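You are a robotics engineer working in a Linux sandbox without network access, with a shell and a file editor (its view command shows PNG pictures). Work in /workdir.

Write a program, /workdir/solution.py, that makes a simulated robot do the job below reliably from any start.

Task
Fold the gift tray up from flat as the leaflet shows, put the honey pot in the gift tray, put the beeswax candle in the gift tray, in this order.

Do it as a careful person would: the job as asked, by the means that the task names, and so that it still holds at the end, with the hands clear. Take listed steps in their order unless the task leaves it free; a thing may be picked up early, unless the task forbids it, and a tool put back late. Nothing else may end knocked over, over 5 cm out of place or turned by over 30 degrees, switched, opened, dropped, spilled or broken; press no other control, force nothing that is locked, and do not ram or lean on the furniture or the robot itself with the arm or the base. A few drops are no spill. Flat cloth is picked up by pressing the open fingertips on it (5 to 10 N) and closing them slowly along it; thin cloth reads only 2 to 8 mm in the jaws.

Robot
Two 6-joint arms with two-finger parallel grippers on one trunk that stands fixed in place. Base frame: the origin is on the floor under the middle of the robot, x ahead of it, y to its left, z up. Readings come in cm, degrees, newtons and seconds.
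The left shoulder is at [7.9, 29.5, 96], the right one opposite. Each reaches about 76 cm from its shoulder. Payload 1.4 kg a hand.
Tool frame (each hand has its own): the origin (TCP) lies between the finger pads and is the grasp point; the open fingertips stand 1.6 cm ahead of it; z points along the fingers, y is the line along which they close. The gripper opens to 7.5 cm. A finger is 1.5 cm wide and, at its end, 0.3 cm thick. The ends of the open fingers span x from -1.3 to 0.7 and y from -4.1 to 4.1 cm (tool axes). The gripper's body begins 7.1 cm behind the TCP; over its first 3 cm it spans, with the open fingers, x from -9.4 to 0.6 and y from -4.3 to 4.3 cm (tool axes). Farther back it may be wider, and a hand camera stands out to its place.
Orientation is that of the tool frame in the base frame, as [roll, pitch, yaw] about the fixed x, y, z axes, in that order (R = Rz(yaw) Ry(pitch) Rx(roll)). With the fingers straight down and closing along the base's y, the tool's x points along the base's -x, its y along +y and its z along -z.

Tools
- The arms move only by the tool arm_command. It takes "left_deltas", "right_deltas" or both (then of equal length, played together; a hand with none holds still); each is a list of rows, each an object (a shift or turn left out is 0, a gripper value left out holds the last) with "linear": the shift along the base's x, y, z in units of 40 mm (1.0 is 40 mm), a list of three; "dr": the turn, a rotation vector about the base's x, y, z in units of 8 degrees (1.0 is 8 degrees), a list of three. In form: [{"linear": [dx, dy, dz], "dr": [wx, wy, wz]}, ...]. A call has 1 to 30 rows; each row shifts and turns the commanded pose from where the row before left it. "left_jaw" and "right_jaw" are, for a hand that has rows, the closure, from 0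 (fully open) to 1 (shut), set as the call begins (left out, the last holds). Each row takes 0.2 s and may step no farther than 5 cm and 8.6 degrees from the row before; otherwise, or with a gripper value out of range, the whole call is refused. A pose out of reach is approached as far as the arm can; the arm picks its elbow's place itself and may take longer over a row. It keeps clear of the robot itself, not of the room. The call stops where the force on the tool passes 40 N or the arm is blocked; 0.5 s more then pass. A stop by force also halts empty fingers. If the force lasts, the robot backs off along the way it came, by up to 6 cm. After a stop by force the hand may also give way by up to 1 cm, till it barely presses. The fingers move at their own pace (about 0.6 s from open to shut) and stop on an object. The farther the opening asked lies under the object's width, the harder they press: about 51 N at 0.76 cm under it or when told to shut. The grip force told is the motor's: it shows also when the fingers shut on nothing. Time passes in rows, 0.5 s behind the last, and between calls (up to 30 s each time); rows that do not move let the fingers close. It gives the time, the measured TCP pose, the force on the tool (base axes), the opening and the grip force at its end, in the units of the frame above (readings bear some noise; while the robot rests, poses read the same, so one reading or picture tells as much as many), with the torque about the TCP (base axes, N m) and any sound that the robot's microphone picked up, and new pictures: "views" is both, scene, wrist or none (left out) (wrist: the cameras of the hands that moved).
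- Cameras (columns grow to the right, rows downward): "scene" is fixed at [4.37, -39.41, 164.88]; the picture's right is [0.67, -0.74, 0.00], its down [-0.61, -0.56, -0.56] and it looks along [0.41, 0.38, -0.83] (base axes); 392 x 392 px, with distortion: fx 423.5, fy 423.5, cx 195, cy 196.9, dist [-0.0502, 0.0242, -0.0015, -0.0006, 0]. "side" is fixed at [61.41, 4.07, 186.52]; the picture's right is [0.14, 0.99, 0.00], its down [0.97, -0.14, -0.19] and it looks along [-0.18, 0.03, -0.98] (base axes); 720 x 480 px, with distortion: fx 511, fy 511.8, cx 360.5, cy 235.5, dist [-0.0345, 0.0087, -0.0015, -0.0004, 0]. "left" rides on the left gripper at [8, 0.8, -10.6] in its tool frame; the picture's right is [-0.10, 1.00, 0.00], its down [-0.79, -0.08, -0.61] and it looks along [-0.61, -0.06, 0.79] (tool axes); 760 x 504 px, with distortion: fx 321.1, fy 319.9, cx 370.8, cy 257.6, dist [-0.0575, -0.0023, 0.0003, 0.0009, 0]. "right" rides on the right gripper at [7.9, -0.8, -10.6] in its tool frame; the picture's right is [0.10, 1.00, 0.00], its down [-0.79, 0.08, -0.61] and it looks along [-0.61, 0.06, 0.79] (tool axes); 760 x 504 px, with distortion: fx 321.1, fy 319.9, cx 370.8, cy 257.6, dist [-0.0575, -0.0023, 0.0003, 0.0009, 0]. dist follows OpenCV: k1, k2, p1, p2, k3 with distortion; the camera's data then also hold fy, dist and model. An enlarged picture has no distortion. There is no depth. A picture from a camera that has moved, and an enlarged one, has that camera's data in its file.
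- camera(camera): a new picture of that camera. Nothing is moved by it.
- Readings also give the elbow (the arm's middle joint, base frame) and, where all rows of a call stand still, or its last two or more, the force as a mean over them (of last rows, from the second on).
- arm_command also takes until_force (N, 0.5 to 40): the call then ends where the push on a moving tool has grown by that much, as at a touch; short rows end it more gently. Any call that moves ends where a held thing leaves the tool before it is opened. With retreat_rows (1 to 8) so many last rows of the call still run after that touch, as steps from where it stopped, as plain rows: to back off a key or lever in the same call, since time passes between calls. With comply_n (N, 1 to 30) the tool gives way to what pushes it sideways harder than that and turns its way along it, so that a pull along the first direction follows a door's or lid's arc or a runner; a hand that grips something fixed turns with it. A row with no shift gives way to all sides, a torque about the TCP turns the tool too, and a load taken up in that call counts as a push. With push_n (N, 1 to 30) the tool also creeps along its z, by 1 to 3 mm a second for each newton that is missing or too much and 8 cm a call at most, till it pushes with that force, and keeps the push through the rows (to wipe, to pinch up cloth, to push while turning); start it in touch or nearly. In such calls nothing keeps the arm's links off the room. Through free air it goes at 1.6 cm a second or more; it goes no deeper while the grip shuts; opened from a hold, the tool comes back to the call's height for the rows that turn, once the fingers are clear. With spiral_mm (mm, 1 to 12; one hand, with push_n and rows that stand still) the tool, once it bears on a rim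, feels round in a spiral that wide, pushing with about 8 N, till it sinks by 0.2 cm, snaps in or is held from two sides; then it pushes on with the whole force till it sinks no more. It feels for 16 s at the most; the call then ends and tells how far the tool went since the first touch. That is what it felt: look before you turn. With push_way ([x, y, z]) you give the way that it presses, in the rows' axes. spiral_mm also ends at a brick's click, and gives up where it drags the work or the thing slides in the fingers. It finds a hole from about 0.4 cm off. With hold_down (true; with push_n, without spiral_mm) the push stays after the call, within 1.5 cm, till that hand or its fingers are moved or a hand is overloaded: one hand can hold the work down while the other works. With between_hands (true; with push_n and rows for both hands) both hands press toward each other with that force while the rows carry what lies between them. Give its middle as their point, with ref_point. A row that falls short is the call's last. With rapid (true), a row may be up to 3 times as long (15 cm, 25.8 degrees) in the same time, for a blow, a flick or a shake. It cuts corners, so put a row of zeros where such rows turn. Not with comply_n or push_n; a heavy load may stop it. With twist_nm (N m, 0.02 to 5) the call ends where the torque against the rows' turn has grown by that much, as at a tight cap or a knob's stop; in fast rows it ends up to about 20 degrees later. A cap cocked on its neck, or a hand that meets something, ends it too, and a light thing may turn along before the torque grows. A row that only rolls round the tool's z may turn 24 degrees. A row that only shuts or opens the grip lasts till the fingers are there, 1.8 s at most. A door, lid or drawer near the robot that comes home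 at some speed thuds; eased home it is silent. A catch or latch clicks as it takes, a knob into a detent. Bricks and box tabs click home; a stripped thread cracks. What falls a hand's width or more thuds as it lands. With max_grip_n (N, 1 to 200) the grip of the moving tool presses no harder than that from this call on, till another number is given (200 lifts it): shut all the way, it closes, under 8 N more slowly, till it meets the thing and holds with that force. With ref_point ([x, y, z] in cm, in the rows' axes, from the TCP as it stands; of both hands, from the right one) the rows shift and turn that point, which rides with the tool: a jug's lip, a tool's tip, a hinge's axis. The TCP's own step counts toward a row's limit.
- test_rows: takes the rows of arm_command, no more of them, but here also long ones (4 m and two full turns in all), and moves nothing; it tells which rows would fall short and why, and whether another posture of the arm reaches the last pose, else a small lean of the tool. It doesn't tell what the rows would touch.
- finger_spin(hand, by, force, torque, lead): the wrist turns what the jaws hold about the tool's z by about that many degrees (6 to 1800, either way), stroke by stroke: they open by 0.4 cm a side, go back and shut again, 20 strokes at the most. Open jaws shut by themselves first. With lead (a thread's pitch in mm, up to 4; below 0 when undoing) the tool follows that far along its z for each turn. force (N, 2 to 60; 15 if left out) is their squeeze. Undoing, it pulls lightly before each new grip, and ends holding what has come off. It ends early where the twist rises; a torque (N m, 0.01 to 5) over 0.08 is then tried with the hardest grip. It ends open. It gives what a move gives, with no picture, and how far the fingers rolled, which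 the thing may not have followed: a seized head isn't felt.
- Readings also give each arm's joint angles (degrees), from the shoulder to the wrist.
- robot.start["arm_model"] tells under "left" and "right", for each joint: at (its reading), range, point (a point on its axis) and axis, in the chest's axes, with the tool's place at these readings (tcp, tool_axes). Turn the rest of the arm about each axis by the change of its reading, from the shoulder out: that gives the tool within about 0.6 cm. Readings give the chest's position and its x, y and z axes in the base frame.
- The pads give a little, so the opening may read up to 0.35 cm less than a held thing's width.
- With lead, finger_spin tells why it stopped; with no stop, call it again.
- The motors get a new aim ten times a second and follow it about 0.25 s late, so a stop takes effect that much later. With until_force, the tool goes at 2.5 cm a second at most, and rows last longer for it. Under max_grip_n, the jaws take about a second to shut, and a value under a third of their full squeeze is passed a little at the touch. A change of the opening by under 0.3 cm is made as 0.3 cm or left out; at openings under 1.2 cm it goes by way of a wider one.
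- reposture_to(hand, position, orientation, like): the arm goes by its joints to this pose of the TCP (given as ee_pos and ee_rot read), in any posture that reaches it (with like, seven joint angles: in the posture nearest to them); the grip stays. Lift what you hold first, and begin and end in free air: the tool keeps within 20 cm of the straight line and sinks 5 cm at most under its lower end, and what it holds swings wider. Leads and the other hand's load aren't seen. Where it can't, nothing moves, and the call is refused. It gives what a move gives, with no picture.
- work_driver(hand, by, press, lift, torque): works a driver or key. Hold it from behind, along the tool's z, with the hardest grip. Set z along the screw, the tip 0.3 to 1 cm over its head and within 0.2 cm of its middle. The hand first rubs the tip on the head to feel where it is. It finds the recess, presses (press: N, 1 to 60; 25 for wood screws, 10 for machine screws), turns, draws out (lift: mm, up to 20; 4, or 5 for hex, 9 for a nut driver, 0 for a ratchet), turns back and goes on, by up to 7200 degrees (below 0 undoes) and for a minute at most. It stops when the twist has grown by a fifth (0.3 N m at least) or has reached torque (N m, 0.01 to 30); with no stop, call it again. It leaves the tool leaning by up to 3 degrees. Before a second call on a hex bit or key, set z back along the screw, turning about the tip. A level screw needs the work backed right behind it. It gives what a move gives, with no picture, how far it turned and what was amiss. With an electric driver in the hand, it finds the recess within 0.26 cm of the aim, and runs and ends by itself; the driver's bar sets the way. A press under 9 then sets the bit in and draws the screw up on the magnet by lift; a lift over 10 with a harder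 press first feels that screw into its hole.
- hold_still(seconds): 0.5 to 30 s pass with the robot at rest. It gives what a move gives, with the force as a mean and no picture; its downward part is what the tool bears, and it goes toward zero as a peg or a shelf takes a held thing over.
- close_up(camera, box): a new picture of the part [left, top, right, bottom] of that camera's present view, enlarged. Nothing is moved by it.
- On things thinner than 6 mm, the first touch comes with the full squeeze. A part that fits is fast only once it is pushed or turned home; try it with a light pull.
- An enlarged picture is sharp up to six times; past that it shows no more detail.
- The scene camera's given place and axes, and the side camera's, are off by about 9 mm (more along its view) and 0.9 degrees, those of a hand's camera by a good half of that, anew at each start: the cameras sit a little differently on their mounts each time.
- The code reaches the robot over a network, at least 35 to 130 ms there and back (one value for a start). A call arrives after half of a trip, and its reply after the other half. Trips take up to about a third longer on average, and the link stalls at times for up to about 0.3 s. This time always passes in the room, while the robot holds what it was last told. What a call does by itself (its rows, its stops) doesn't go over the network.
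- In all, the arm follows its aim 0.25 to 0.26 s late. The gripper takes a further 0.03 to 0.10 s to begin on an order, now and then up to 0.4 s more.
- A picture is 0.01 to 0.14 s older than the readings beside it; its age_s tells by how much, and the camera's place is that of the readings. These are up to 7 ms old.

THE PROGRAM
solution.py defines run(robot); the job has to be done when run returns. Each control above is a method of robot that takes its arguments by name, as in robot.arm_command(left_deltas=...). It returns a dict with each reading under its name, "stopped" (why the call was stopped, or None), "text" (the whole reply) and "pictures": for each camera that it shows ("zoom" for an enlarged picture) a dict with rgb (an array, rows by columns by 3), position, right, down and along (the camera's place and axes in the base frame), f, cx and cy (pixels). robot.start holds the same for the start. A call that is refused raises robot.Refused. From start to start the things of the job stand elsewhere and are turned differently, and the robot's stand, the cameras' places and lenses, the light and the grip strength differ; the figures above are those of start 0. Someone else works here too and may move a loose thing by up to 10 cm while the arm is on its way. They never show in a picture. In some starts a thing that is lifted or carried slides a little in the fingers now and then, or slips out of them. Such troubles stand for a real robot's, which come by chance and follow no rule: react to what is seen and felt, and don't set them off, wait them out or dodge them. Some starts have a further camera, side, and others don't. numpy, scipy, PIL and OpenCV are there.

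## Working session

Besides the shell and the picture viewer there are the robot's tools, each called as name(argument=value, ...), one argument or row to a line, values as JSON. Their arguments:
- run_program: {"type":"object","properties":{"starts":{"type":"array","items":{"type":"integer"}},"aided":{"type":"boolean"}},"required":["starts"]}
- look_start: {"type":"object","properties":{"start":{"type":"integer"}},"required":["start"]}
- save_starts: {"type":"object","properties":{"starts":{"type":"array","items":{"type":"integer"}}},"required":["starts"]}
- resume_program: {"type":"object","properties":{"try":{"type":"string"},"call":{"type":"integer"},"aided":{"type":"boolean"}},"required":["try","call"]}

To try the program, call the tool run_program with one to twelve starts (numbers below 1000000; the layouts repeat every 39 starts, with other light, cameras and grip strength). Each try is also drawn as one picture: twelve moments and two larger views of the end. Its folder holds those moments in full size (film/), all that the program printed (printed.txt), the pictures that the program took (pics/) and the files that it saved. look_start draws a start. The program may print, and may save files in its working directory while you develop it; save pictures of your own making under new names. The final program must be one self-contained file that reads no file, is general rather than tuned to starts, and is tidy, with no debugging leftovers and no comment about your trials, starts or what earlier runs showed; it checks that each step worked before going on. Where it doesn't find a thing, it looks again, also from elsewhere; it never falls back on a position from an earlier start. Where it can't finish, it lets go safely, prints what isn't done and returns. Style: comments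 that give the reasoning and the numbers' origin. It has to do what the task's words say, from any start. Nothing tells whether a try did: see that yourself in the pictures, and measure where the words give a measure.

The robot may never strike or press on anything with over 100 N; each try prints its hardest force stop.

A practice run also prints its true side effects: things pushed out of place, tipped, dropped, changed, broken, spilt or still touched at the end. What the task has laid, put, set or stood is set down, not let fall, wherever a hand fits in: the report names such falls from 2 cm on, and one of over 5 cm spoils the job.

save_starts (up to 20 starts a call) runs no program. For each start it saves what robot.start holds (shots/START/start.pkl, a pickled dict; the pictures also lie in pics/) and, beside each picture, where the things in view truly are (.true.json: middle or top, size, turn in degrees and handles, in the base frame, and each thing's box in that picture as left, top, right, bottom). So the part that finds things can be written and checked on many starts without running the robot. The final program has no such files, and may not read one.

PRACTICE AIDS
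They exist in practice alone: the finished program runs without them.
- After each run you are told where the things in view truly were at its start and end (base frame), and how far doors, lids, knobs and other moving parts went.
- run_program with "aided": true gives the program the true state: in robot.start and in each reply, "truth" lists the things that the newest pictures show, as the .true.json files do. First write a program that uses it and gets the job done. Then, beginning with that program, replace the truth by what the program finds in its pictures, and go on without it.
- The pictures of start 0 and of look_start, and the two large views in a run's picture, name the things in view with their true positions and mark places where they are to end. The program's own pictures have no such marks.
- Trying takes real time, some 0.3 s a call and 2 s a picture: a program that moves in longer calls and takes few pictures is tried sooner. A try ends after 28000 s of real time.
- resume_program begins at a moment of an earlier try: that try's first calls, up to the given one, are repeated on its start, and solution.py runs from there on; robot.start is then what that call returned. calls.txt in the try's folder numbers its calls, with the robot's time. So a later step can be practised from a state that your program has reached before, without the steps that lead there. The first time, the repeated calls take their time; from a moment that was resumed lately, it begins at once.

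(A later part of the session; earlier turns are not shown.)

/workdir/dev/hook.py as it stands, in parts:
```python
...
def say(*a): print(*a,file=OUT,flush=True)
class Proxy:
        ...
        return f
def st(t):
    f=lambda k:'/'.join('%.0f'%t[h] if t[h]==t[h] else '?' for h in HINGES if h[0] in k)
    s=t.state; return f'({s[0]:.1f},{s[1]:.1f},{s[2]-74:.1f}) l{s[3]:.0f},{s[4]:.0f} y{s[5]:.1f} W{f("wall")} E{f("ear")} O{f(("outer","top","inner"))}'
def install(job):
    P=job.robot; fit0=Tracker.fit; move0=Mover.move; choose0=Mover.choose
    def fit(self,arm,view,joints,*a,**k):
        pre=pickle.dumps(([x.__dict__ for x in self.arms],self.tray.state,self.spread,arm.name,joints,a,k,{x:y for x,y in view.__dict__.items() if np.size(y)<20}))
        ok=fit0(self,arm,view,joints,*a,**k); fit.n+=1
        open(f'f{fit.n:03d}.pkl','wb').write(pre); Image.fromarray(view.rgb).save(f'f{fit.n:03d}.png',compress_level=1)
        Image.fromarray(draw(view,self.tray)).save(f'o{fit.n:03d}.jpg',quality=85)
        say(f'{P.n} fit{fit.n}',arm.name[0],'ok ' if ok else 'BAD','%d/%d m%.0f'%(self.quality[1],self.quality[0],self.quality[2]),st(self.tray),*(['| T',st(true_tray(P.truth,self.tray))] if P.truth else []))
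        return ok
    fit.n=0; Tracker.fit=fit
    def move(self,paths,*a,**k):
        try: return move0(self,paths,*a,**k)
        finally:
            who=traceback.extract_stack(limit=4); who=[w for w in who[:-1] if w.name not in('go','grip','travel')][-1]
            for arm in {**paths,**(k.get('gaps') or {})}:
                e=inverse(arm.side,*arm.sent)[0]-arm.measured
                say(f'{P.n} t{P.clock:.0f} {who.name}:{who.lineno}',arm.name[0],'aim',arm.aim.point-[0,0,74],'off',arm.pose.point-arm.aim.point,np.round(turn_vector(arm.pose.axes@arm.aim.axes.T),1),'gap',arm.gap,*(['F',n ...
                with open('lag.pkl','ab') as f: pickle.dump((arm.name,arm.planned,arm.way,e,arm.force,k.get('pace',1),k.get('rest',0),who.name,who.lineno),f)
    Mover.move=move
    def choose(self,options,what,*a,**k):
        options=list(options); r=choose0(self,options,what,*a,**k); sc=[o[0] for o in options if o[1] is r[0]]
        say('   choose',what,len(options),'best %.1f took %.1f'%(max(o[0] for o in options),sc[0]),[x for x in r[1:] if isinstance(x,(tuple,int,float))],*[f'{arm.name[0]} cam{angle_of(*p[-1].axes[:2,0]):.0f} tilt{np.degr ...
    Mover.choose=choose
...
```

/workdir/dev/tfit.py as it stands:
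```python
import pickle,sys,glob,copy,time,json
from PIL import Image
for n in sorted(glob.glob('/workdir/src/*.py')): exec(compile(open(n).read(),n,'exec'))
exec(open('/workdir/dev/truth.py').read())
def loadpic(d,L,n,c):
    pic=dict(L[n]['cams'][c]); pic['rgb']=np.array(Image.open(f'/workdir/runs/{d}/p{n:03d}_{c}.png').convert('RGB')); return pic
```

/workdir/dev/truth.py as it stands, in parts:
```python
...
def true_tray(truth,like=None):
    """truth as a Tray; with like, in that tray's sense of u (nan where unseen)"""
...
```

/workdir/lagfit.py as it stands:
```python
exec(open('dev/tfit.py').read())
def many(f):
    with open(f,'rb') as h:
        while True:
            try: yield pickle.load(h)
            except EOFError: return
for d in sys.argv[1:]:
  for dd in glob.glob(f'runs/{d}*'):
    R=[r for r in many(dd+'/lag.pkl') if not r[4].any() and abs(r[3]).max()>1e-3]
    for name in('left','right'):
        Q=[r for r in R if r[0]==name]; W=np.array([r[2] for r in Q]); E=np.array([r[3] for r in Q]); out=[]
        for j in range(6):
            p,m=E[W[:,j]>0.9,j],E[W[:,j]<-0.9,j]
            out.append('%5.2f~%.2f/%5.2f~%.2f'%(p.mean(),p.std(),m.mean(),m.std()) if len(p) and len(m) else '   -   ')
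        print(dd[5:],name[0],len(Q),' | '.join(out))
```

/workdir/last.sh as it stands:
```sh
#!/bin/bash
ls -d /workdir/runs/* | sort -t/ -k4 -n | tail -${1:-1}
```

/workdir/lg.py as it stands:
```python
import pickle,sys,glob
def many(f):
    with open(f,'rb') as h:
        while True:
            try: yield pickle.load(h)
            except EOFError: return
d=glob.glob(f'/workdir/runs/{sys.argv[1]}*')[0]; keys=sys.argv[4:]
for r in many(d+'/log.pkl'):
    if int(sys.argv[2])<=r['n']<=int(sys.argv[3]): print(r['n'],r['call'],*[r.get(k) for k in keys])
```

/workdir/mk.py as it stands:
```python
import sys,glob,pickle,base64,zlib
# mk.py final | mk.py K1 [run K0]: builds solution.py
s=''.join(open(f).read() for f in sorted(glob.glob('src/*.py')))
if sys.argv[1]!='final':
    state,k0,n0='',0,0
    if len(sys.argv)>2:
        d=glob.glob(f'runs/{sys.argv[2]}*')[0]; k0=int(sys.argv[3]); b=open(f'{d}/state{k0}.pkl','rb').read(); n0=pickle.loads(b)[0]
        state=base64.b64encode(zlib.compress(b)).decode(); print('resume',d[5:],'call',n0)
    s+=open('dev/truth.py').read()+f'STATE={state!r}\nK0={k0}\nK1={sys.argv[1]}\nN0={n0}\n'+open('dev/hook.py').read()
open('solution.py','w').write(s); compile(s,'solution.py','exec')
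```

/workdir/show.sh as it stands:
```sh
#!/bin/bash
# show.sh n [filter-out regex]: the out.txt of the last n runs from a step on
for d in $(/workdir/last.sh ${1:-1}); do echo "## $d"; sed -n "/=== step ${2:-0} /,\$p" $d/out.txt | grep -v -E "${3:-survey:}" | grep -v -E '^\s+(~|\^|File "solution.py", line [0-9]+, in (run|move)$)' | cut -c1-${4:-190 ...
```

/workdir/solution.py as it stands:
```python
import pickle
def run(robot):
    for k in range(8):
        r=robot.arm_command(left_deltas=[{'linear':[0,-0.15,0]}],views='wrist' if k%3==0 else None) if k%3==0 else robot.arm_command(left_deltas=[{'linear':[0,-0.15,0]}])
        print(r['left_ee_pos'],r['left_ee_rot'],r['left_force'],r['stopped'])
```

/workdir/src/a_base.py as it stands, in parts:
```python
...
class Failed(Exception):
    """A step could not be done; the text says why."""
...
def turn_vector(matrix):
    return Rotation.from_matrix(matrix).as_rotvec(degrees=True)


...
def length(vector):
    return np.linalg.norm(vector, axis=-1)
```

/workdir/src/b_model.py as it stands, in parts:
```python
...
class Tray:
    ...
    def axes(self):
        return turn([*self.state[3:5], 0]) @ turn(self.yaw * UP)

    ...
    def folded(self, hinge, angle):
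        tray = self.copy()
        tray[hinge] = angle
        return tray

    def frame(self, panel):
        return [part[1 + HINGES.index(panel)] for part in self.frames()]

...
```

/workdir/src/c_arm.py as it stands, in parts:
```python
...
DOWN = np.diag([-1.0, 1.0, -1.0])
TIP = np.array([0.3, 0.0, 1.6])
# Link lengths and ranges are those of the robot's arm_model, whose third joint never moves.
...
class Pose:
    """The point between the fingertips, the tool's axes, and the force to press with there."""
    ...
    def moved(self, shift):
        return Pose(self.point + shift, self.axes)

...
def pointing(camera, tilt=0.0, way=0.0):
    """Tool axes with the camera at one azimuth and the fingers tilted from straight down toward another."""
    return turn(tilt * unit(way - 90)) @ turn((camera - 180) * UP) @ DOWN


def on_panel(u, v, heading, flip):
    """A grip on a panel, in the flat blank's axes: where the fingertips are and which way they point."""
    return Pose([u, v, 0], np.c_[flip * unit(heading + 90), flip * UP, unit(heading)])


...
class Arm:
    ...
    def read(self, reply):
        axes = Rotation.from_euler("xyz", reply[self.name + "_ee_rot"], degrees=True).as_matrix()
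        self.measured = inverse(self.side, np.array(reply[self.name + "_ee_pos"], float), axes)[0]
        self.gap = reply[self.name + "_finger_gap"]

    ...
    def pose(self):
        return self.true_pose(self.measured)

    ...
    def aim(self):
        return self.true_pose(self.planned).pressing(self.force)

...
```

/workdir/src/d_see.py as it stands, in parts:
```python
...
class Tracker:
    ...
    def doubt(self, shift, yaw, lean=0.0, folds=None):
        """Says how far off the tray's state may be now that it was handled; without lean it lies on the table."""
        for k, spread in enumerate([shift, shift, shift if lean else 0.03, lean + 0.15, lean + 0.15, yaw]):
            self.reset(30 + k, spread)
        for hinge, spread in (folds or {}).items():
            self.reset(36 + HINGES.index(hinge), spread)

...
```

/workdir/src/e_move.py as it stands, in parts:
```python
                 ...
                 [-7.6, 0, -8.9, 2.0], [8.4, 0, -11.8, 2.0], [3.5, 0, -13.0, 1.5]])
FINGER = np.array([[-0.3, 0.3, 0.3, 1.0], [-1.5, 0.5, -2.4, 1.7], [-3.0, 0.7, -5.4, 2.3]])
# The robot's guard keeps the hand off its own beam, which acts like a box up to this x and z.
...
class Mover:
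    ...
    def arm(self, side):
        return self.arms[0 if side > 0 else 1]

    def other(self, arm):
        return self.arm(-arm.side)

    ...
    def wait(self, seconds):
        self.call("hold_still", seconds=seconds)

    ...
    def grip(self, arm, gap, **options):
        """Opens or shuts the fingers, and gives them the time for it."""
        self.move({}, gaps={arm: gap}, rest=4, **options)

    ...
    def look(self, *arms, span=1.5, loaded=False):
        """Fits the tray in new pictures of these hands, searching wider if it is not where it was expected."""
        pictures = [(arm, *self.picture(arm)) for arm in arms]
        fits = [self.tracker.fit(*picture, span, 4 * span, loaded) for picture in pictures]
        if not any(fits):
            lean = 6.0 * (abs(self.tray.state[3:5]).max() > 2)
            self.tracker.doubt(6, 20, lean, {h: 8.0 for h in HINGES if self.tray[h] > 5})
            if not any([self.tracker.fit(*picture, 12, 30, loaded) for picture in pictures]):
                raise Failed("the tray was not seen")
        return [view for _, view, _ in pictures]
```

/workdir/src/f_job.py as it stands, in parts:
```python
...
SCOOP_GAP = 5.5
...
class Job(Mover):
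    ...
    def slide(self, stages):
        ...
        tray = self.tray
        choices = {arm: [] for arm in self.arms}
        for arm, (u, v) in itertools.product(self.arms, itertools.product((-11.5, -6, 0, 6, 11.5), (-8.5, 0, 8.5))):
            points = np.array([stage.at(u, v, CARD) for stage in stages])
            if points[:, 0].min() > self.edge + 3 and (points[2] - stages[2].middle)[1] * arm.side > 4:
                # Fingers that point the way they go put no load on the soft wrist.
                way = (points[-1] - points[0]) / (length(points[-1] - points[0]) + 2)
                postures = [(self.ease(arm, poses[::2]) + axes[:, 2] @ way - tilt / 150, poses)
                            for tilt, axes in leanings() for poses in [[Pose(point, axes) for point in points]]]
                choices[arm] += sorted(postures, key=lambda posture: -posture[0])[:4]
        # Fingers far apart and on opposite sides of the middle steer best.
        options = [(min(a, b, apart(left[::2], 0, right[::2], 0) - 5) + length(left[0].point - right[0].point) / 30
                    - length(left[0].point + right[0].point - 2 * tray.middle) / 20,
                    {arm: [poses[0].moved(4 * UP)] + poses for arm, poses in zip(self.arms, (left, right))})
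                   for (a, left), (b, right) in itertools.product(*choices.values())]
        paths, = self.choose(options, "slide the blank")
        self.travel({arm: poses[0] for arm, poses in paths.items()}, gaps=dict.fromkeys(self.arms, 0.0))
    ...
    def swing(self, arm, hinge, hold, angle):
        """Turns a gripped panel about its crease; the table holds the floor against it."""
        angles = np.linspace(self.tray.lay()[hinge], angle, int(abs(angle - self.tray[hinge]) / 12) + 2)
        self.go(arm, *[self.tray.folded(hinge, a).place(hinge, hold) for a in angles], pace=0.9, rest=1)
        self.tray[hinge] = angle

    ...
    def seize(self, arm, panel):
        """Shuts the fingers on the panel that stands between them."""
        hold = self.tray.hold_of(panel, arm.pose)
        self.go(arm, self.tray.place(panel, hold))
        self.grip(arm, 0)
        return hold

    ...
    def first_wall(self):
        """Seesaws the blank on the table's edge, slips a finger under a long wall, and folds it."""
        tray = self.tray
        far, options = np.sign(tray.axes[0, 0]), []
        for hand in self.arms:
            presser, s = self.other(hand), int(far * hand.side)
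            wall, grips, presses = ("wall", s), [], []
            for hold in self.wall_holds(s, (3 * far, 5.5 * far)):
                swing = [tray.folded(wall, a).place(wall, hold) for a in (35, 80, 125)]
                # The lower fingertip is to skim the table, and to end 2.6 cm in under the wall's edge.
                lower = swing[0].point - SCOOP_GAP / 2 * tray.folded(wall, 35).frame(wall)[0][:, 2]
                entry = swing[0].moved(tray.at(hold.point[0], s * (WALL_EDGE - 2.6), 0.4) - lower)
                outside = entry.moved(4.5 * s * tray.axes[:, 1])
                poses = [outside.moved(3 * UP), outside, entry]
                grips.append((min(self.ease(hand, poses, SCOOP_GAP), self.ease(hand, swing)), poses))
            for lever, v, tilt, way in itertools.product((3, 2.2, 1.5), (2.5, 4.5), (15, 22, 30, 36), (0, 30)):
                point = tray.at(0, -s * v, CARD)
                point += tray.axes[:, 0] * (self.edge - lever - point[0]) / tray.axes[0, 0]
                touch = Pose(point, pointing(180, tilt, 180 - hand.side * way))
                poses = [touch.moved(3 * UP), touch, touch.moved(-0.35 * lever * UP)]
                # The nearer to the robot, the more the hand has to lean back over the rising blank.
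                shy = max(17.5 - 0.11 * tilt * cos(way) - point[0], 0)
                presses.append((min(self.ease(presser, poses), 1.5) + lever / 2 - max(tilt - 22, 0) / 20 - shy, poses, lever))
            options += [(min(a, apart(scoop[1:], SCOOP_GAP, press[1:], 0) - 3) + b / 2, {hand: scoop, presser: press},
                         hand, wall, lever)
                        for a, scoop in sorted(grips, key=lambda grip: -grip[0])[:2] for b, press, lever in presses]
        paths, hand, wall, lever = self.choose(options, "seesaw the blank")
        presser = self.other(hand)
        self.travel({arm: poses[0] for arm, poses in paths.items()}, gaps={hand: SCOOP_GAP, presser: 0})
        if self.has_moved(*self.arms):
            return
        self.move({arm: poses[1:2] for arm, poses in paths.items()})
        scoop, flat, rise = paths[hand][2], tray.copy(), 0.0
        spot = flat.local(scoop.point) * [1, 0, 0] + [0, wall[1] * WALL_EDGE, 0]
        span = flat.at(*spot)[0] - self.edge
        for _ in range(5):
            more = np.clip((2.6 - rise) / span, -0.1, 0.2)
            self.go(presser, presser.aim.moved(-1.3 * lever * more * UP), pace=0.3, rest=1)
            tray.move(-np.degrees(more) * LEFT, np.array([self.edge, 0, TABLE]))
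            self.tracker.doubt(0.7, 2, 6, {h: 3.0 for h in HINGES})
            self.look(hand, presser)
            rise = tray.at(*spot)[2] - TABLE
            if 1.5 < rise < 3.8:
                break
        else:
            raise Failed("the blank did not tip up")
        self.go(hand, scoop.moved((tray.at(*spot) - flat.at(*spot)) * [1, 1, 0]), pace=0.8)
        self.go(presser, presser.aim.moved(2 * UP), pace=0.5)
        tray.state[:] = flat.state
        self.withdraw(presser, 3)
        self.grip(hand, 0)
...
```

resume_program(
  try="023_start3",
  call=51,
  aided=true,
)

```text
start 3: the program ran to its end; ended at 56 s after 8 calls; force stops 0; side effects: gift tray left side is still touched; gift tray is still touched; picture: runs/024_start3/film.png
truly, at the start (base frame, cm): gift tray middle [39.7, -2.0, 74.1], turned 68.0 degrees; honey pot middle [46.1, 36.5, 77.2], turned -99.0 degrees; gift tray inside top [39.3, -1.9, 74.3], turned 68.0 degrees; beeswax candle middle [44.3, -27.4, 76.7], turned -88.0 degrees; gift tray right back ear middle [36.1, 11.2, 74.1], turned to -0.0 degrees (shut 90.0, open 0.0); gift tray back wall middle [32.0, 1.0, 74.1], turned to -0.0 degrees (shut 90.0, open 0.0); gift tray right outer wall middle [43.9, 8.7, 74.1], turned to 0.0 degrees (shut 90.0, open 0.0); gift tray right wall top middle [45.0, 11.4, 74.1], turned to -0.0 degrees (shut 90.0, open 0.0); gift tray right inner wall middle [46.1, 14.2, 74.1], turned to -0.0 degrees (shut 90.0, open 0.0); gift tray right front ear middle [51.3, 5.1, 74.1], turned to -0.0 degrees (shut 90.0, open 0.0); gift tray left back ear middle [28.0, -9.2, 74.1], turned to 0.0 degrees (shut 90.0, open 0.0); gift tray front wall middle [47.4, -5.1,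 74.1], turned to -0.0 degrees (shut 90.0, open 0.0); gift tray left outer wall middle [35.4, -12.7, 74.1], turned to 0.0 degrees (shut 90.0, open 0.0); gift tray left wall top middle [34.3, -15.5, 74.1], turned to -0.0 degrees (shut 90.0, open 0.0); gift tray left front ear middle [43.2, -15.2, 74.1], turned to -0.0 degrees (shut 90.0, open 0.0); gift tray left inner wall middle [33.2, -18.2, 74.1], turned to -0.0 degrees (shut 90.0, open 0.0)
truly, at the end (base frame, cm): gift tray middle [31.8, -0.4, 76.4], turned 3.0 degrees; honey pot middle [46.1, 36.5, 77.2], turned -99.0 degrees; gift tray inside top [31.8, 0.0, 76.6], turned 3.0 degrees; beeswax candle middle [44.3, -27.4, 76.7], turned -88.0 degrees; gift tray back wall middle [31.5, 7.9, 76.3], turned to 0.2 degrees (shut 90.0, open 0.0); gift tray left outer wall middle [20.8, -0.9, 73.2], turned to -8.8 degrees (shut 90.0, open 0.0); gift tray left wall top middle [18.1, -1.1, 72.1], turned to 0.5 degrees (shut 90.0, open 0.0); gift tray left front ear middle [21.6, -9.1, 73.9], turned to 0.4 degrees (shut 90.0, open 0.0); gift tray left inner wall middle [15.4, -1.2, 71.0], turned to -0.0 degrees (shut 90.0, open 0.0); gift tray right back ear middle [42.1, 8.3, 79.0], turned to 0.6 degrees (shut 90.0, open 0.0); gift tray left back ear middle [20.8, 7.2, 73.7], turned to 0.7 degrees (shut 90.0, open 0.0); gift tray right outer wall middle [43.0, 0.1, 79.2], turned to 0.1 degrees (shut 90.0, open 0.0); gift tray front wall middle [32.2, -8.7, 76.6], turned to -0.0 degrees (shut 90.0, open 0.0); gift tray right wall top middle [45.9, 0.3, 79.9], turned to 0.0 degrees (shut 90.0, open 0.0); gift tray right inner wall middle [48.7, 0.4, 80.6], turned to 0.0 degrees (shut 90.0, open 0.0); gift tray right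 front ear middle [42.8, -8.0, 79.2], turned to 0.4 degrees (shut 90.0, open 0.0)
truly, parts that move: gift tray right back ear turns from 90 (shut) to 0 (open) degrees: -0 at the start, -0.1 to 0.6 on the way, 0.6 at the end; gift tray back wall turns from 90 (shut) to 0 (open) degrees: -0 at the start, -0.1 to 0.2 on the way, 0.2 at the end; gift tray right outer wall turns from 90 (shut) to 0 (open) degrees: 0 at the start, 0 to 0.1 on the way, 0.1 at the end; gift tray right wall top turns from 90 (shut) to 0 (open) degrees: -0 at the start, -0 to -0 on the way, 0 at the end; gift tray right inner wall turns from 90 (shut) to 0 (open) degrees: -0 at the start, -0 to -0 on the way, 0 at the end; gift tray right front ear turns from 90 (shut) to 0 (open) degrees: -0 at the start, -0 to 0.4 on the way, 0.4 at the end; gift tray left back ear turns from 90 (shut) to 0 (open) degrees: 0 at the start, 0 to 0.7 on the way, 0.7 at the end; gift tray front wall turns from 90 (shut) to 0 (open) degrees: -0 at the start, -0 to 0.3 on the way, -0 at the end
[34.32, 11.99, 77.57] [-124.3, 6.1, -162.9] [-2.6, 1.3, 3.7] None
[34.22, 11.33, 77.71] [-124.1, 6.0, -163.1] [-2.4, 2.1, 3.7] None
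[34.22, 10.72, 77.68] [-124.1, 6.0, -163.1] [-2.0, 1.4, 3.4] None
[34.27, 10.11, 77.66] [-124.1, 5.9, -163.2] [-3.7, 1.2, 3.9] None
[34.27, 9.54, 77.53] [-124.3, 5.9, -163.1] [-2.5, 1.4, 3.4] None
[34.27, 8.94, 77.62] [-124.3, 5.8, -163.2] [-2.6, 2.3, 2.2] None
[34.23, 8.3, 77.71] [-124.2, 6.0, -163.2] [-1.9, 1.4, 3.1] None
[34.18, 7.82, 77.6] [-124.3, 5.9, -163.1] [-1.6, 2.6, 3.6] None
```

```bash
cd /workdir && cat > t.py <<'E'
exec(open('lagfit.py').read().split('for d in')[0])
for r in many('runs/023_start3/lag.pkl'):
    if not r[4].any(): print(r[0][0],r[7][:6],'pace',r[5],'rest',r[6],'j',np.round(r[1]),'way',np.round(r[2],1),'e*way',np.round(r[3]*np.sign(r[2]),2))
E
python3 t.py; python3 lg.py 023 48 52 clock "right_joint angles" right_ee_pos
```

```text
l survey pace 3.5 rest 1 j [ 13.  11.  91.  73.  91. -57.] way [-1.  -1.  -1.   0.4  1.  -1. ] e*way [0.22 1.48 1.   0.35 0.58 0.51]
r survey pace 3.5 rest 1 j [ 13.  11.  91.  73.  91. -57.] way [ 1.  1. -1. -1.  1. -1.] e*way [0.09 1.08 1.14 0.83 0.92 1.23]
l survey pace 3.5 rest 1 j [22. 23. 89. 82. 84.  6.] way [ 1.   1.   0.7  1.  -1.   1. ] e*way [0.24 0.55 0.71 0.62 0.83 0.6 ]
r survey pace 3.5 rest 1 j [22. 23. 89. 82. 84.  6.] way [ 1.   1.   0.7  1.  -1.   1. ] e*way [0.43 1.38 0.21 0.95 1.1  0.97]
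l survey pace 3.5 rest 1 j [  7.  -4. 102.  74.  91.   6.] way [-1.  -1.   1.  -1.   1.  -0.6] e*way [0.05 0.7  1.31 1.36 0.64 0.26]
r survey pace 3.5 rest 1 j [  7.  -4. 102.  74.  91.   6.] way [-1.  -1.   1.  -1.   1.  -0.6] e*way [0.83 0.17 0.74 0.82 0.69 0.82]
l slide pace 3.5 rest 1 j [ 42.  22. 127.   8. 108.  -5.] way [ 1.  1.  1. -1.  1. -1.] e*way [-0.13  0.5   0.97  1.62  0.78  0.75]
r slide pace 3.5 rest 1 j [14. 60. 61. 71. 79. 14.] way [-1.  1.  1. -1. -1. -1.] e*way [0.11 0.94 0.71 1.12 1.15 0.53]
l slide pace 2.5 rest 1 j [ 35.  33. 103.  25. 109. -12.] way [-1. -1. -1.  1.  1. -1.] e*way [-0.07  1.3   1.04  1.38  0.22  0.44]
r slide pace 2.5 rest 1 j [ 35.  23. 118.  42.  80.  35.] way [-1. -1. -1.  1.  1. -1.] e*way [0.1  0.79 0.82 0.64 0.64 0.76]
l slide pace 3.5 rest 1 j [19. 58. 70. 65. 66. 18.] way [-1.  1.  1. -1. -1.  1.] e*way [0.16 1.23 0.56 1.14 0.95 0.52]
r slide pace 3.5 rest 1 j [20. 50. 87. 61. 66. 17.] way [-1.  1.  1. -1. -1. -1.] e*way [ 0.35  1.32 -0.09  0.73  1.1   0.48]
l slide pace 2.5 rest 1 j [22. 54. 71. 67. 66. 22.] way [-1. -1. -1.  1.  1. -1.] e*way [-0.13  1.61  0.86  0.91  0.5   0.34]
r slide pace 2.5 rest 1 j [ 31.  29. 116.  43.  65.  30.] way [-1. -1. -1.  1.  1. -1.] e*way [-0.02  0.98  0.99  0.96  0.79  0.66]
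l first_ pace 3.5 rest 1 j [  7.  26. 145. -27.  43.  37.] way [-1.  1.  1. -1. -1.  1.] e*way [0.28 1.34 0.52 2.01 1.09 0.76]
r first_ pace 3.5 rest 1 j [ 45.  44. 100.  57.  76.  43.] way [ 1.  1.  1. -1.  1.  1.] e*way [0.12 0.98 0.57 0.91 0.71 0.8 ]
l first_ pace 1 rest 0 j [  8.  34. 144. -35.  43.  37.] way [-0.5  1.  -1.  -1.   0.6  1. ] e*way [0.12 1.33 0.82 2.16 0.17 0.54]
r first_ pace 1 rest 0 j [ 45.  48. 100.  52.  76.  43.] way [ 1.   1.   1.  -1.   0.6  1. ] e*way [0.15 1.51 0.76 1.73 0.48 0.78]
r first_ pace 0.3 rest 1 j [ 45.  49. 100.  51.  76.  43.] way [ 1.   1.   0.9 -1.   0.6  1. ] e*way [0.12 1.82 0.75 2.02 0.43 0.72]
l first_ pace 0.8 rest 0 j [ 13.  35. 145. -40.  47.  44.] way [0. 0. 0. 0. 0. 0.] e*way [ 0. -0.  0.  0.  0.  0.]
48 arm_command 48.7 [45.2, 47.4, 0.0, 100.5, 53.3, 75.5, 42.7] [20.95, -4.93, 76.25]
49 arm_command 50.1 [45.2, 48.2, 0.0, 100.5, 52.3, 75.5, 42.7] [20.98, -4.89, 75.68]
50 camera None None None
51 camera None None None
52 arm_command 52.3 [45.2, 48.3, 0.0, 100.4, 52.4, 75.4, 42.6] [20.93, -4.88, 75.69]
```

```bash
cd /workdir && grep -E " F |first_wall" runs/023_start3/out.txt | cut -c1-150; grep ^edge runs/023_start3/out.txt; python3 lg.py 023 45 52 truth | cut -c1-100; python3 - <<'E'
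from PIL import Image
d='/workdir/runs/023_start3/'
m=Image.new('RGB',(1520,504))
for k,f in enumerate(('o025.jpg','o026.jpg')): m.paste(Image.open(d+f),(760*k,0))
m.save('/workdir/v.png')
E
```

```text
16 t20 slide:997 l aim [36.73 12.3   0.31] off [-0.72  0.5   0.23] [ 1.2  1.2 -0.2] gap 0.0 F [ 0.  0. -4.]
16 t20 slide:997 r aim [ 44.62 -15.18   0.29] off [-0.07 -0.1   0.5 ] [-0.4  0.1 -0.1] gap 0.0 F [ 0.  0. -4.]
18 t23 slide:1010 l aim [44.73 11.98  0.31] off [-1.79  1.7   0.13] [ 4.   3.6 -0.1] gap 0.0 F [ 0.  0. -4.]
18 t23 slide:1010 r aim [ 28.89 -11.84   0.29] off [ 2.42 -0.3   0.32] [ 0.4 -4.8 -0.4] gap 0.0 F [ 0.  0. -4.]
22 t26 slide:1010 l aim [46.32 10.18  0.33] off [-1.37  2.37  0.17] [5.1 2.4 0.7] gap 0.0 F [ 0.  0. -4.]
22 t26 slide:1010 r aim [23.89 -7.61  0.29] off [ 1.82 -0.42  0.35] [-0.3 -3.6 -0.4] gap 0.0 F [ 0.  0. -4.]
32 t35 slide:997 l aim [39.68 10.32  0.3 ] off [-0.02  0.12  0.42] [0.2 0.1 0.3] gap 0.0 F [ 0.  0. -4.]
32 t35 slide:997 r aim [34.43 -9.81  0.32] off [-0.33 -0.19  0.55] [ 0.1  0.6 -0.2] gap 0.0 F [ 0.  0. -4.]
34 t38 slide:1010 l aim [38.95  8.48  0.3 ] off [0.26 0.97 0.5 ] [0.6 0.  0.6] gap 0.0 F [ 0.  0. -4.]
34 t38 slide:1010 r aim [26.93 -8.51  0.32] off [2.39 0.15 0.46] [ 1.5 -4.5 -0.9] gap 0.0 F [ 0.  0. -4.]
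38 t40 slide:1010 l aim [38.46  7.28  0.29] off [0.21 0.94 0.52] [ 0.8 -0.   0.4] gap 0.0 F [ 0.  0. -4.]
38 t40 slide:1010 r aim [22.83 -6.47  0.31] off [1.79 0.11 0.44] [ 1.2 -3.5 -0.8] gap 0.0 F [ 0.  0. -4.]
45 t47 first_wall:1096 l aim [35.41 11.65  5.66] off [-0.46  0.13 -0.2 ] [0.5 1.2 0.1] gap 5.5
45 t47 first_wall:1096 r aim [20.8  -3.09  3.31] off [-0.27 -0.16 -0.09] [-0.3  0.3  0.3] gap 0.0
48 t49 first_wall:1099 l aim [35.41 11.65  2.66] off [-0.24  0.1  -0.1 ] [0.3 1.1 0.3] gap 5.5
48 t49 first_wall:1099 r aim [20.8  -3.09  0.31] off [-0.26 -0.16  0.36] [-0.4  0.4  0.3] gap 0.0
49 t50 first_wall:1105 r aim [20.8  -3.09 -0.47] off [-0.22 -0.11  0.56] [-0.4  0.3  0.3] gap 0.0
52 t52 first_wall:1114 l aim [35.55  9.01  2.66] off [0. 0. 0.] [0. 0. 0.] gap 5.5
  File "solution.py", line 1114, in first_wall
edge 23.799999999999933 {'honey pot': array([46.2, 37.6, 74. ]), 'beeswax candle': array([ 46.1, -26.9,  74. ])} [array([ 0.41,  0.11, -0.41,  0.23,  0.21,  0.07, -0.99, -0.05, -0.75,  1.13, -0.66, -2.33,  0.47,  0.14,  0.03]), array([ 1.  , -0.36, -0.89, -0.08,  0.05, -0.21, -0.06,  0.09, -1.89, -2.88, -1.49, -0.41, -0.46, -0.13,  0.14])]
45 arm_command [{'name': 'gift tray', 'centre': [32.2, -0.4, 74.2], 'size': [17.6, 11.3, 0.3], 'yaw'
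46 camera [{'name': 'gift tray', 'centre': [32.2, -0.4, 74.2], 'size': [17.6, 11.3, 0.3], 'yaw': 3.0
47 camera [{'name': 'gift tray', 'centre': [32.2, -0.4, 74.2], 'size': [17.6, 11.3, 0.3], 'yaw': 3.0
48 arm_command [{'name': 'gift tray', 'centre': [32.1, -0.4, 75.0], 'size': [17.6, 11.3, 0.3], 'yaw'
49 arm_command [{'name': 'gift tray', 'centre': [31.8, -0.4, 76.5], 'size': [17.6, 11.3, 0.3], 'yaw'
50 camera [{'name': 'gift tray', 'centre': [31.8, -0.4, 76.5], 'size': [17.6, 11.3, 0.3], 'yaw': 3.0
51 camera [{'name': 'gift tray', 'centre': [31.8, -0.4, 76.5], 'size': [17.6, 11.3, 0.3], 'yaw': 3.0
52 arm_command [{'name': 'gift tray', 'centre': [31.8, -0.4, 76.4], 'size': [17.6, 11.3, 0.3], 'yaw'
```

View /workdir/v.png

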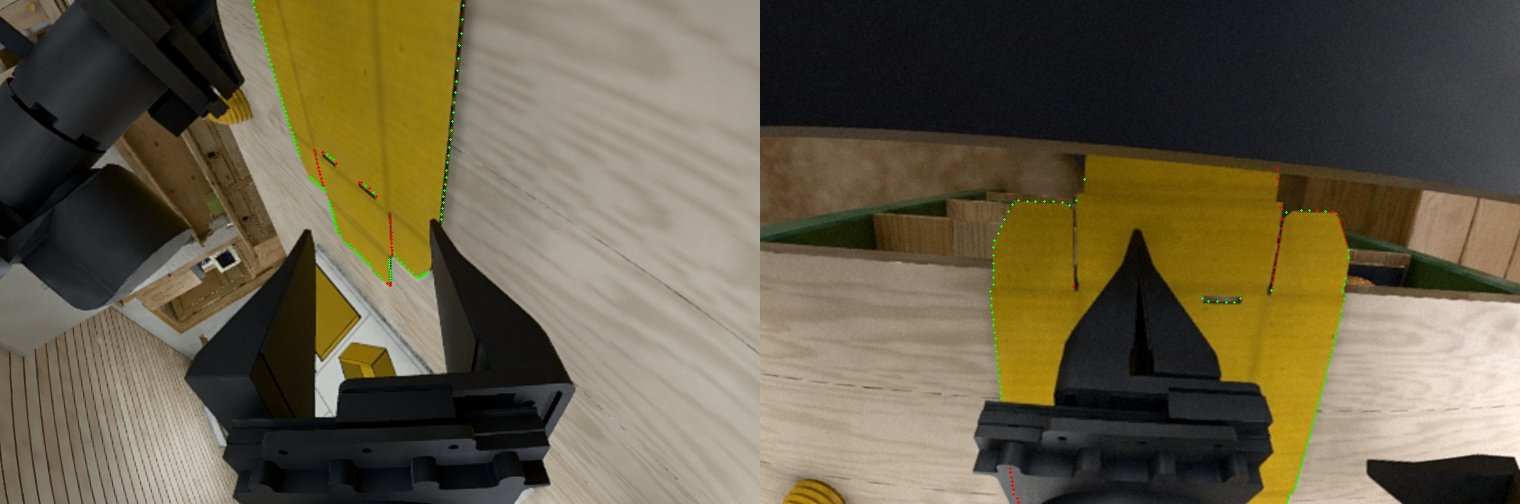

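```bash
cd /workdir && python3 - <<'E'
s=open('src/c_arm.py').read()
s=s.replace("TIP = np.array([0.3, 0.0, 1.6])","TIP = np.array([0.0, 0.0, 1.7])")
s=s.replace('''def on_panel(''','''def touching(point, axes, gap=0.0):
    """The pose that has the lowest corner of the fingertips (1.5 by 0.3 cm each) at a point."""
    return Pose(point + axes[:, :2] @ (np.clip(axes[2, :2] / 0.1, -1, 1) * [0.75, gap / 2 + 0.3]), axes)


def on_panel(''')
open('src/c_arm.py','w').write(s)
s=open('src/e_move.py').read()
s=s.replace("FINGER = np.array([[-0.3, 0.3, 0.3, 1.0]","FINGER = np.array([[-0.2, 0.3, 0.5, 1.0]")
s=s.replace('''        fits = [self.tracker.fit(*picture, span, 4 * span, loaded) for picture in pictures]
        if not any(fits):
''','''        unfit = [picture for picture in pictures if not self.tracker.fit(*picture, span, 4 * span, loaded)]
        if len(unfit) < len(pictures):
            for picture in unfit:
                self.tracker.fit(*picture, 0.5, 2, loaded)
        else:
''')
open('src/e_move.py','w').write(s)
s=open('src/f_job.py').read()
s=s.replace("for poses in [[Pose(point, axes) for point in points]]]","for poses in [[touching(point, axes) for point in points]]]")
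s=s.replace('''                lower = swing[0].point - SCOOP_GAP / 2 * tray.folded(wall, 35).frame(wall)[0][:, 2]
                entry = swing[0].moved(tray.at(hold.point[0], s * (WALL_EDGE - 2.6), 0.4) - lower)
''','''                entry = touching(tray.at(hold.point[0], s * (WALL_EDGE - 2.4), 0.6), swing[0].axes, SCOOP_GAP)
''').replace("The lower fingertip is to skim the table, and to end 2.6 cm in under the wall's edge.","The lower fingertip goes 2.4 cm in under the wall, clear of the table, where it would jam.")
s=s.replace("itertools.product((3, 2.2, 1.5), (2.5, 4.5)","itertools.product((2.6, 1.9, 1.2), (2.5, 4.5)")
s=s.replace("touch = Pose(point, pointing(180, tilt, 180 - hand.side * way))","touch = touching(point, pointing(180, tilt, 180 - hand.side * way))")
s=s.replace("- point[0], 0)\n                presses","- touch.point[0], 0)\n                presses")
s=s.replace("more = np.clip((2.6 - rise) / span, -0.1, 0.2)","more = np.clip((3.0 - rise) / span, -0.1, 0.2)").replace("-1.3 * lever * more * UP","-1.8 * lever * more * UP")
s=s.replace("self.look(hand, presser)\n            rise","self.look(presser, hand)\n            rise").replace("if 1.5 < rise < 3.8:","if 2.0 < rise < 4.4:")
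open('src/f_job.py','w').write(s)
s=open('dev/hook.py').read()
s=s.replace("def st(t):\n    f=lambda k:'/'.join('%.0f'%t[h] if","def st(t):\n    f=lambda k:'/'.join('%d'%round(t[h]) if")
s=s.replace("l{s[3]:.0f},{s[4]:.0f}","l{np.round(s[3])+0:.0f},{np.round(s[4])+0:.0f}")
s=s.replace("""        say(f'{P.n} fit{fit.n}',arm.name[0],'ok ' if ok else 'BAD','%d/%d m%.0f'%(self.quality[1],self.quality[0],self.quality[2]),st(self.tray),*(['| T',st(true_tray(P.truth,self.tray))] if P.truth else []))""",
"""        T=st(true_tray(P.truth,self.tray)) if P.truth else ''
        say(f'{P.n} fit{fit.n}',arm.name[0],'ok' if ok else 'BAD','%d/%d m%.0f'%(self.quality[1],self.quality[0],self.quality[2]),st(self.tray),*(['| T',T] if T!=fit.T else [])); fit.T=T""").replace("fit.n=0;","fit.n=0; fit.T='';")
s=s.replace("""    s=t.state; return f'(""","""    s=t.state; return (f'(""").replace("""O{f(("outer","top","inner"))}'""","""O{f(("outer","top","inner"))}').replace(' E0/0/0/0','').replace(' O0/0/0/0/0/0','').replace(' l0,0','').replace(' W0/0','')""")
s=s.replace("'off',arm.pose.point-arm.aim.point,np.round(turn_vector(arm.pose.axes@arm.aim.axes.T),1),'gap'","'off',','.join('%.1f'%x for x in arm.pose.point-arm.aim.point),'%.0f°'%length(turn_vector(arm.pose.axes@arm.aim.axes.T)),'gap'").replace("'aim',arm.aim.point-[0,0,74]",  "','.join('%.1f'%x for x in arm.aim.point-[0,0,74])")
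open('dev/hook.py','w').write(s)
E
python3 mk.py 5 023 2
```

```text
resume 023_start3 call 43
```

resume_program(
  try="023_start3",
  call=43,
  aided=true,
)

```text
start 3: the program ran to its end; ended at 81 s after 23 calls; force stops 0; side effects: gift tray back is still touched; picture: runs/025_start3/film.png
truly, at the start (base frame, cm): gift tray middle [39.7, -2.0, 74.1], turned 68.0 degrees; honey pot middle [46.1, 36.5, 77.2], turned -99.0 degrees; gift tray inside top [39.3, -1.9, 74.3], turned 68.0 degrees; beeswax candle middle [44.3, -27.4, 76.7], turned -88.0 degrees; gift tray right back ear middle [36.1, 11.2, 74.1], turned to -0.0 degrees (shut 90.0, open 0.0); gift tray back wall middle [32.0, 1.0, 74.1], turned to -0.0 degrees (shut 90.0, open 0.0); gift tray right outer wall middle [43.9, 8.7, 74.1], turned to 0.0 degrees (shut 90.0, open 0.0); gift tray right wall top middle [45.0, 11.4, 74.1], turned to -0.0 degrees (shut 90.0, open 0.0); gift tray right inner wall middle [46.1, 14.2, 74.1], turned to -0.0 degrees (shut 90.0, open 0.0); gift tray right front ear middle [51.3, 5.1, 74.1], turned to -0.0 degrees (shut 90.0, open 0.0); gift tray left back ear middle [28.0, -9.2, 74.1], turned to 0.0 degrees (shut 90.0, open 0.0); gift tray front wall middle [47.4, -5.1, 74.1], turned to -0.0 degrees (shut 90.0, open 0.0); gift tray left outer wall middle [35.4, -12.7, 74.1], turned to 0.0 degrees (shut 90.0, open 0.0); gift tray left wall top middle [34.3, -15.5, 74.1], turned to -0.0 degrees (shut 90.0, open 0.0); gift tray left front ear middle [43.2, -15.2, 74.1], turned to -0.0 degrees (shut 90.0, open 0.0); gift tray left inner wall middle [33.2, -18.2, 74.1], turned to -0.0 degrees (shut 90.0, open 0.0)
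truly, at the end (base frame, cm): gift tray middle [32.3, -1.2, 74.3], turned 2.0 degrees; honey pot middle [46.1, 36.5, 77.2], turned -99.0 degrees; gift tray inside top [32.3, -0.8, 74.4], turned 2.0 degrees; beeswax candle middle [44.3, -27.4, 76.7], turned -88.0 degrees; gift tray back wall middle [32.1, 5.4, 76.9], turned to 69.6 degrees (shut 90.0, open 0.0); gift tray right back ear middle [43.0, 5.6, 76.8], turned to 0.6 degrees (shut 90.0, open 0.0); gift tray right outer wall middle [43.8, -0.9, 74.4], turned to 0.5 degrees (shut 90.0, open 0.0); gift tray left back ear middle [21.1, 5.0, 76.7], turned to 0.7 degrees (shut 90.0, open 0.0); gift tray right wall top middle [46.8, -0.8, 74.4], turned to -0.0 degrees (shut 90.0, open 0.0); gift tray front wall middle [32.5, -9.5, 74.2], turned to 1.0 degrees (shut 90.0, open 0.0); gift tray left outer wall middle [20.8, -1.5, 74.2], turned to -0.0 degrees (shut 90.0, open 0.0); gift tray right inner wall middle [49.7, -0.7, 74.5], turned to -0.0 degrees (shut 90.0, open 0.0); gift tray right front ear middle [43.4, -9.1, 74.3], turned to 0.8 degrees (shut 90.0, open 0.0); gift tray left wall top middle [17.8, -1.6, 74.2], turned to 0.4 degrees (shut 90.0, open 0.0); gift tray left front ear middle [21.5, -9.6, 74.2], turned to 0.6 degrees (shut 90.0, open 0.0); gift tray left inner wall middle [14.9, -1.6, 74.2], turned to -0.0 degrees (shut 90.0, open 0.0)
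truly, parts that move: gift tray right back ear turns from 90 (shut) to 0 (open) degrees: -0 at the start, -0.1 to 0.6 on the way, 0.6 at the end; gift tray back wall turns from 90 (shut) to 0 (open) degrees: -0 at the start, -0.1 to 119.6 on the way, 69.6 at the end; gift tray right outer wall turns from 90 (shut) to 0 (open) degrees: 0 at the start, 0 to 0.7 on the way, 0.5 at the end; gift tray right wall top turns from 90 (shut) to 0 (open) degrees: -0 at the start, -0 to -0 on the way, -0 at the end; gift tray right inner wall turns from 90 (shut) to 0 (open) degrees: -0 at the start, -0 to -0 on the way, -0 at the end; gift tray right front ear turns from 90 (shut) to 0 (open) degrees: -0 at the start, -0 to 0.8 on the way, 0.8 at the end; gift tray left back ear turns from 90 (shut) to 0 (open) degrees: 0 at the start, 0 to 0.7 on the way, 0.7 at the end; gift tray front wall turns from 90 (shut) to 0 (open) degrees: -0 at the start, -0 to 5.7 on the way, 1 at the end
FAILED in step 2 the left hand cannot reach
```

```bash
cd /workdir && ./show.sh 1 2
```

```text
## /workdir/runs/025_start3
=== step 2 call 43 t42
   choose seesaw the blank 192 best 4.2 took 4.2 [('wall', 1), 2.6] l cam-164 tilt56 way-68 r cam-180 tilt15 way180
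45 t47 first_wall:1103 l 36.1,11.9,6.2 off -0.4,0.2,-0.2 2° gap 5.5
45 t47 first_wall:1103 r 20.5,-3.1,3.5 off -0.4,-0.3,-0.3 1° gap 0.0
47 fit1 l ok 123/154 m4 (33.1,0.2,0.0) y3.7 | T (32.2,-0.4,0.1) y3.0 E1/1/0/0
47 fit2 r ok 82/105 m3 (33.1,0.2,0.0) y3.6
48 t48 first_wall:1106 l 36.1,11.9,3.2 off -0.3,0.2,-0.1 1° gap 5.5
48 t48 first_wall:1106 r 20.5,-3.1,0.5 off -0.3,-0.2,0.1 1° gap 0.0
49 t50 first_wall:1112 r 20.5,-3.1,-0.4 off -0.3,-0.2,0.2 1° gap 0.0
51 fit3 r ok 37/38 m1 (32.8,0.1,2.2) l1,-14 y3.6 | T (31.9,-0.4,2.3) l14,0 y3.0 E1/1/0/0 O0/0/0/-4/0/0
51 fit4 l BAD 58/113 m5 (32.8,0.1,2.2) l1,-14 y3.6
51 fit5 l BAD 50/107 m5 (32.8,0.1,2.2) l1,-14 y3.6
52 t52 first_wall:1121 l 36.0,7.3,3.2 off -0.1,0.1,0.0 1° gap 5.5
53 t54 first_wall:1122 r 20.5,-3.0,1.6 off -0.2,-0.0,-0.2 1° gap 0.0
54 t55 withdraw:972 r 21.3,-3.0,4.5 off -0.0,0.2,-0.2 0° gap 0.0
55 t58 withdraw:973 r 31.1,-25.8,17.0 off -0.1,0.1,0.0 0° gap 0.0
56 t60 first_wall:1125 l 36.0,7.3,3.2 off 0.4,-0.1,0.3 1° gap 0.22
58 fit6 r ok 137/162 m13 (33.0,-0.9,0.6) l7,0 y1.9 W25/3 E0/3/1/-3 O-1/0/1/-3/0/0 | T (32.0,-1.3,1.0) l8,0 y2.0 W26/6 E1/1/1/1 O1/0/0/-1/0/0
58 fit7 l ok 35/57 m1 (32.9,-0.9,0.5) l6,0 y2.3 W25/3 E0/3/2/-3 O-1/0/1/-3/0/0
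59 t65 swing:1045 l 36.6,3.1,2.9 off -0.1,-0.7,0.3 3° gap 0.22
61 t76 swing:1045 l 36.5,5.0,3.4 off -0.0,0.3,0.1 1° gap 0.22
62 t78 crease:1055 l 36.5,5.0,3.4 off 0.0,0.1,0.0 0° gap 3.01
64 fit8 r ok 118/145 m7 (33.2,-1.0,-0.0) y2.3 W73/1 E0/2/1/-3 O0/1/1/-2/0/0 | T (32.1,-1.3,0.0) y1.0 W72/1 E1/1/1/1 O1/0/0/0/0/0
64 fit9 l ok 118/131 m3 (33.2,-0.9,0.0) y2.5 W70/1 E1/2/1/-3 O1/0/0/-2/0/0
65 t79 seize:1068 l 36.4,5.9,3.1 off -0.7,1.0,-0.7 3° gap 3.01
66 t81 seize:1069 l 36.4,5.9,3.1 off -0.1,0.1,-0.0 0° gap 0.2
66 t81 swing:1045 l 36.4,5.9,3.1 off -0.1,0.1,-0.0 0° gap 0.2
Traceback (most recent call last):
  File "solution.py", line 1130, in first_wall
    self.crease(hand, wall, hold, WALL_ANGLE, 3.5)
  File "solution.py", line 1052, in crease
    self.swing(arm, hinge, hold, bend)
  File "solution.py", line 1045, in swing
    self.go(arm, *[self.tray.folded(hinge, a).place(hinge, hold) for a in angles], pace=0.9, rest=1)
  File "solution.py", line 797, in go
    self.move({arm: list(poses)}, gaps=None if gap is None else {arm: gap}, **options)
<run_path>.Failed: the left hand cannot reach
```

```bash
cd /workdir && sed -i 's|^open(.solution.py.,.w.)|import os\nif os.environ.get("X"): s+=open("dev/"+os.environ["X"]+".py").read()\n&|' mk.py && cat > dev/x1.py <<'E'
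def crease(self,arm,hinge,hold,aim,slack):
    P=self.robot; o=self.other(arm)
    def T(): P.camera(camera=o.name); return true_tray(P.truth,self.tray)[hinge]
    for bend,t in ((60,8),(90,8),(90,20),(110,0.5),(110,8),(122,8),(122,25),(30,8),(122,8)):
        self.swing(arm,hinge,hold,bend); a=T(); self.wait(t); b=T()
        self.swing(arm,hinge,hold,max(0.6*bend,50)); self.grip(arm,6); c=T(); self.wait(5); d=T()
        print(bend,t,'held',a,b,'rest',c,d)
        self.tray[hinge]=d; self.tracker.doubt(0.6,3,folds={hinge:2}); self.look(o,arm); hold=self.seize(arm,hinge)
    raise Failed('done')
Job.crease=crease
E
X=x1 python3 mk.py 5 023 2
```

```text
resume 023_start3 call 43
```

resume_program(
  try="023_start3",
  call=43,
  aided=true,
)

```text
start 3: the program ran to its end; ended at 305 s after 132 calls; force stops 0; side effects: gift tray back is still touched; picture: runs/026_start3/film.png
truly, at the start (base frame, cm): gift tray middle [39.7, -2.0, 74.1], turned 68.0 degrees; honey pot middle [46.1, 36.5, 77.2], turned -99.0 degrees; gift tray inside top [39.3, -1.9, 74.3], turned 68.0 degrees; beeswax candle middle [44.3, -27.4, 76.7], turned -88.0 degrees; gift tray right back ear middle [36.1, 11.2, 74.1], turned to -0.0 degrees (shut 90.0, open 0.0); gift tray back wall middle [32.0, 1.0, 74.1], turned to -0.0 degrees (shut 90.0, open 0.0); gift tray right outer wall middle [43.9, 8.7, 74.1], turned to 0.0 degrees (shut 90.0, open 0.0); gift tray right wall top middle [45.0, 11.4, 74.1], turned to -0.0 degrees (shut 90.0, open 0.0); gift tray right inner wall middle [46.1, 14.2, 74.1], turned to -0.0 degrees (shut 90.0, open 0.0); gift tray right front ear middle [51.3, 5.1, 74.1], turned to -0.0 degrees (shut 90.0, open 0.0); gift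 tray left back ear middle [28.0, -9.2, 74.1], turned to 0.0 degrees (shut 90.0, open 0.0); gift tray front wall middle [47.4, -5.1, 74.1], turned to -0.0 degrees (shut 90.0, open 0.0); gift tray left outer wall middle [35.4, -12.7, 74.1], turned to 0.0 degrees (shut 90.0, open 0.0); gift tray left wall top middle [34.3, -15.5, 74.1], turned to -0.0 degrees (shut 90.0, open 0.0); gift tray left front ear middle [43.2, -15.2, 74.1], turned to -0.0 degrees (shut 90.0, open 0.0); gift tray left inner wall middle [33.2, -18.2, 74.1], turned to -0.0 degrees (shut 90.0, open 0.0)
truly, at the end (base frame, cm): gift tray middle [34.8, -0.6, 74.2], turned 3.0 degrees; honey pot middle [46.1, 36.5, 77.2], turned -99.0 degrees; gift tray inside top [34.8, -0.2, 74.3], turned 3.0 degrees; beeswax candle middle [44.3, -27.4, 76.7], turned -88.0 degrees; gift tray back wall middle [34.5, 5.9, 76.7], turned to 71.5 degrees (shut 90.0, open 0.0); gift tray left back ear middle [23.6, 5.3, 76.6], turned to 0.4 degrees (shut 90.0, open 0.0); gift tray right back ear middle [45.5, 6.4, 76.6], turned to 0.5 degrees (shut 90.0, open 0.0); gift tray left outer wall middle [23.3, -1.2, 74.2], turned to 0.0 degrees (shut 90.0, open 0.0); gift tray right outer wall middle [46.3, 0.0, 74.2], turned to 0.8 degrees (shut 90.0, open 0.0); gift tray left wall top middle [20.4, -1.3, 74.2], turned to 0.4 degrees (shut 90.0, open 0.0); gift tray front wall middle [35.2, -8.9, 74.2], turned to 1.1 degrees (shut 90.0, open 0.0); gift tray right wall top middle [49.3, 0.1, 74.2], turned to -0.0 degrees (shut 90.0, open 0.0); gift tray left inner wall middle [17.4, -1.4, 74.2], turned to -0.0 degrees (shut 90.0, open 0.0); gift tray left front ear middle [24.3, -9.3, 74.2], turned to 0.9 degrees (shut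 90.0, open 0.0); gift tray right front ear middle [46.2, -8.2, 74.2], turned to 0.9 degrees (shut 90.0, open 0.0); gift tray right inner wall middle [52.2, 0.3, 74.3], turned to -0.0 degrees (shut 90.0, open 0.0)
truly, parts that move: gift tray right back ear turns from 90 (shut) to 0 (open) degrees: -0 at the start, -0 to 0.6 on the way, 0.5 at the end; gift tray back wall turns from 90 (shut) to 0 (open) degrees: -0 at the start, -0 to 119.7 on the way, 71.5 at the end; gift tray right outer wall turns from 90 (shut) to 0 (open) degrees: 0 at the start, 0 to 1 on the way, 0.8 at the end; gift tray right wall top turns from 90 (shut) to 0 (open) degrees: -0 at the start, -0 to -0 on the way, -0 at the end; gift tray right inner wall turns from 90 (shut) to 0 (open) degrees: -0 at the start, -0 to -0 on the way, -0 at the end; gift tray right front ear turns from 90 (shut) to 0 (open) degrees: -0 at the start, -0 to 0.9 on the way, 0.9 at the end; gift tray left back ear turns from 90 (shut) to 0 (open) degrees: 0 at the start, 0 to 0.7 on the way, 0.4 at the end; gift tray front wall turns from 90 (shut) to 0 (open) degrees: -0 at the start, -0 to 4.4 on the way, 1.1 at the end
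60 8 held 52.3 52.7 rest 28.7 28.7
90 8 held 85.0 85.2 rest 48.7 48.7
90 20 held 86.3 86.6 rest 50.0 50.0
110 0.5 held 106.9 107.0 rest 58.2 58.2
110 8 held 106.7 106.9 rest 62.4 62.4
122 8 held 119.5 119.6 rest 70.5 70.5
122 25 held 119.3 119.6 rest 70.5 70.5
30 8 held 58.0 58.0 rest 57.8 57.8
122 8 held 119.6 119.7 rest 70.5 70.5
FAILED in step 2 done
```

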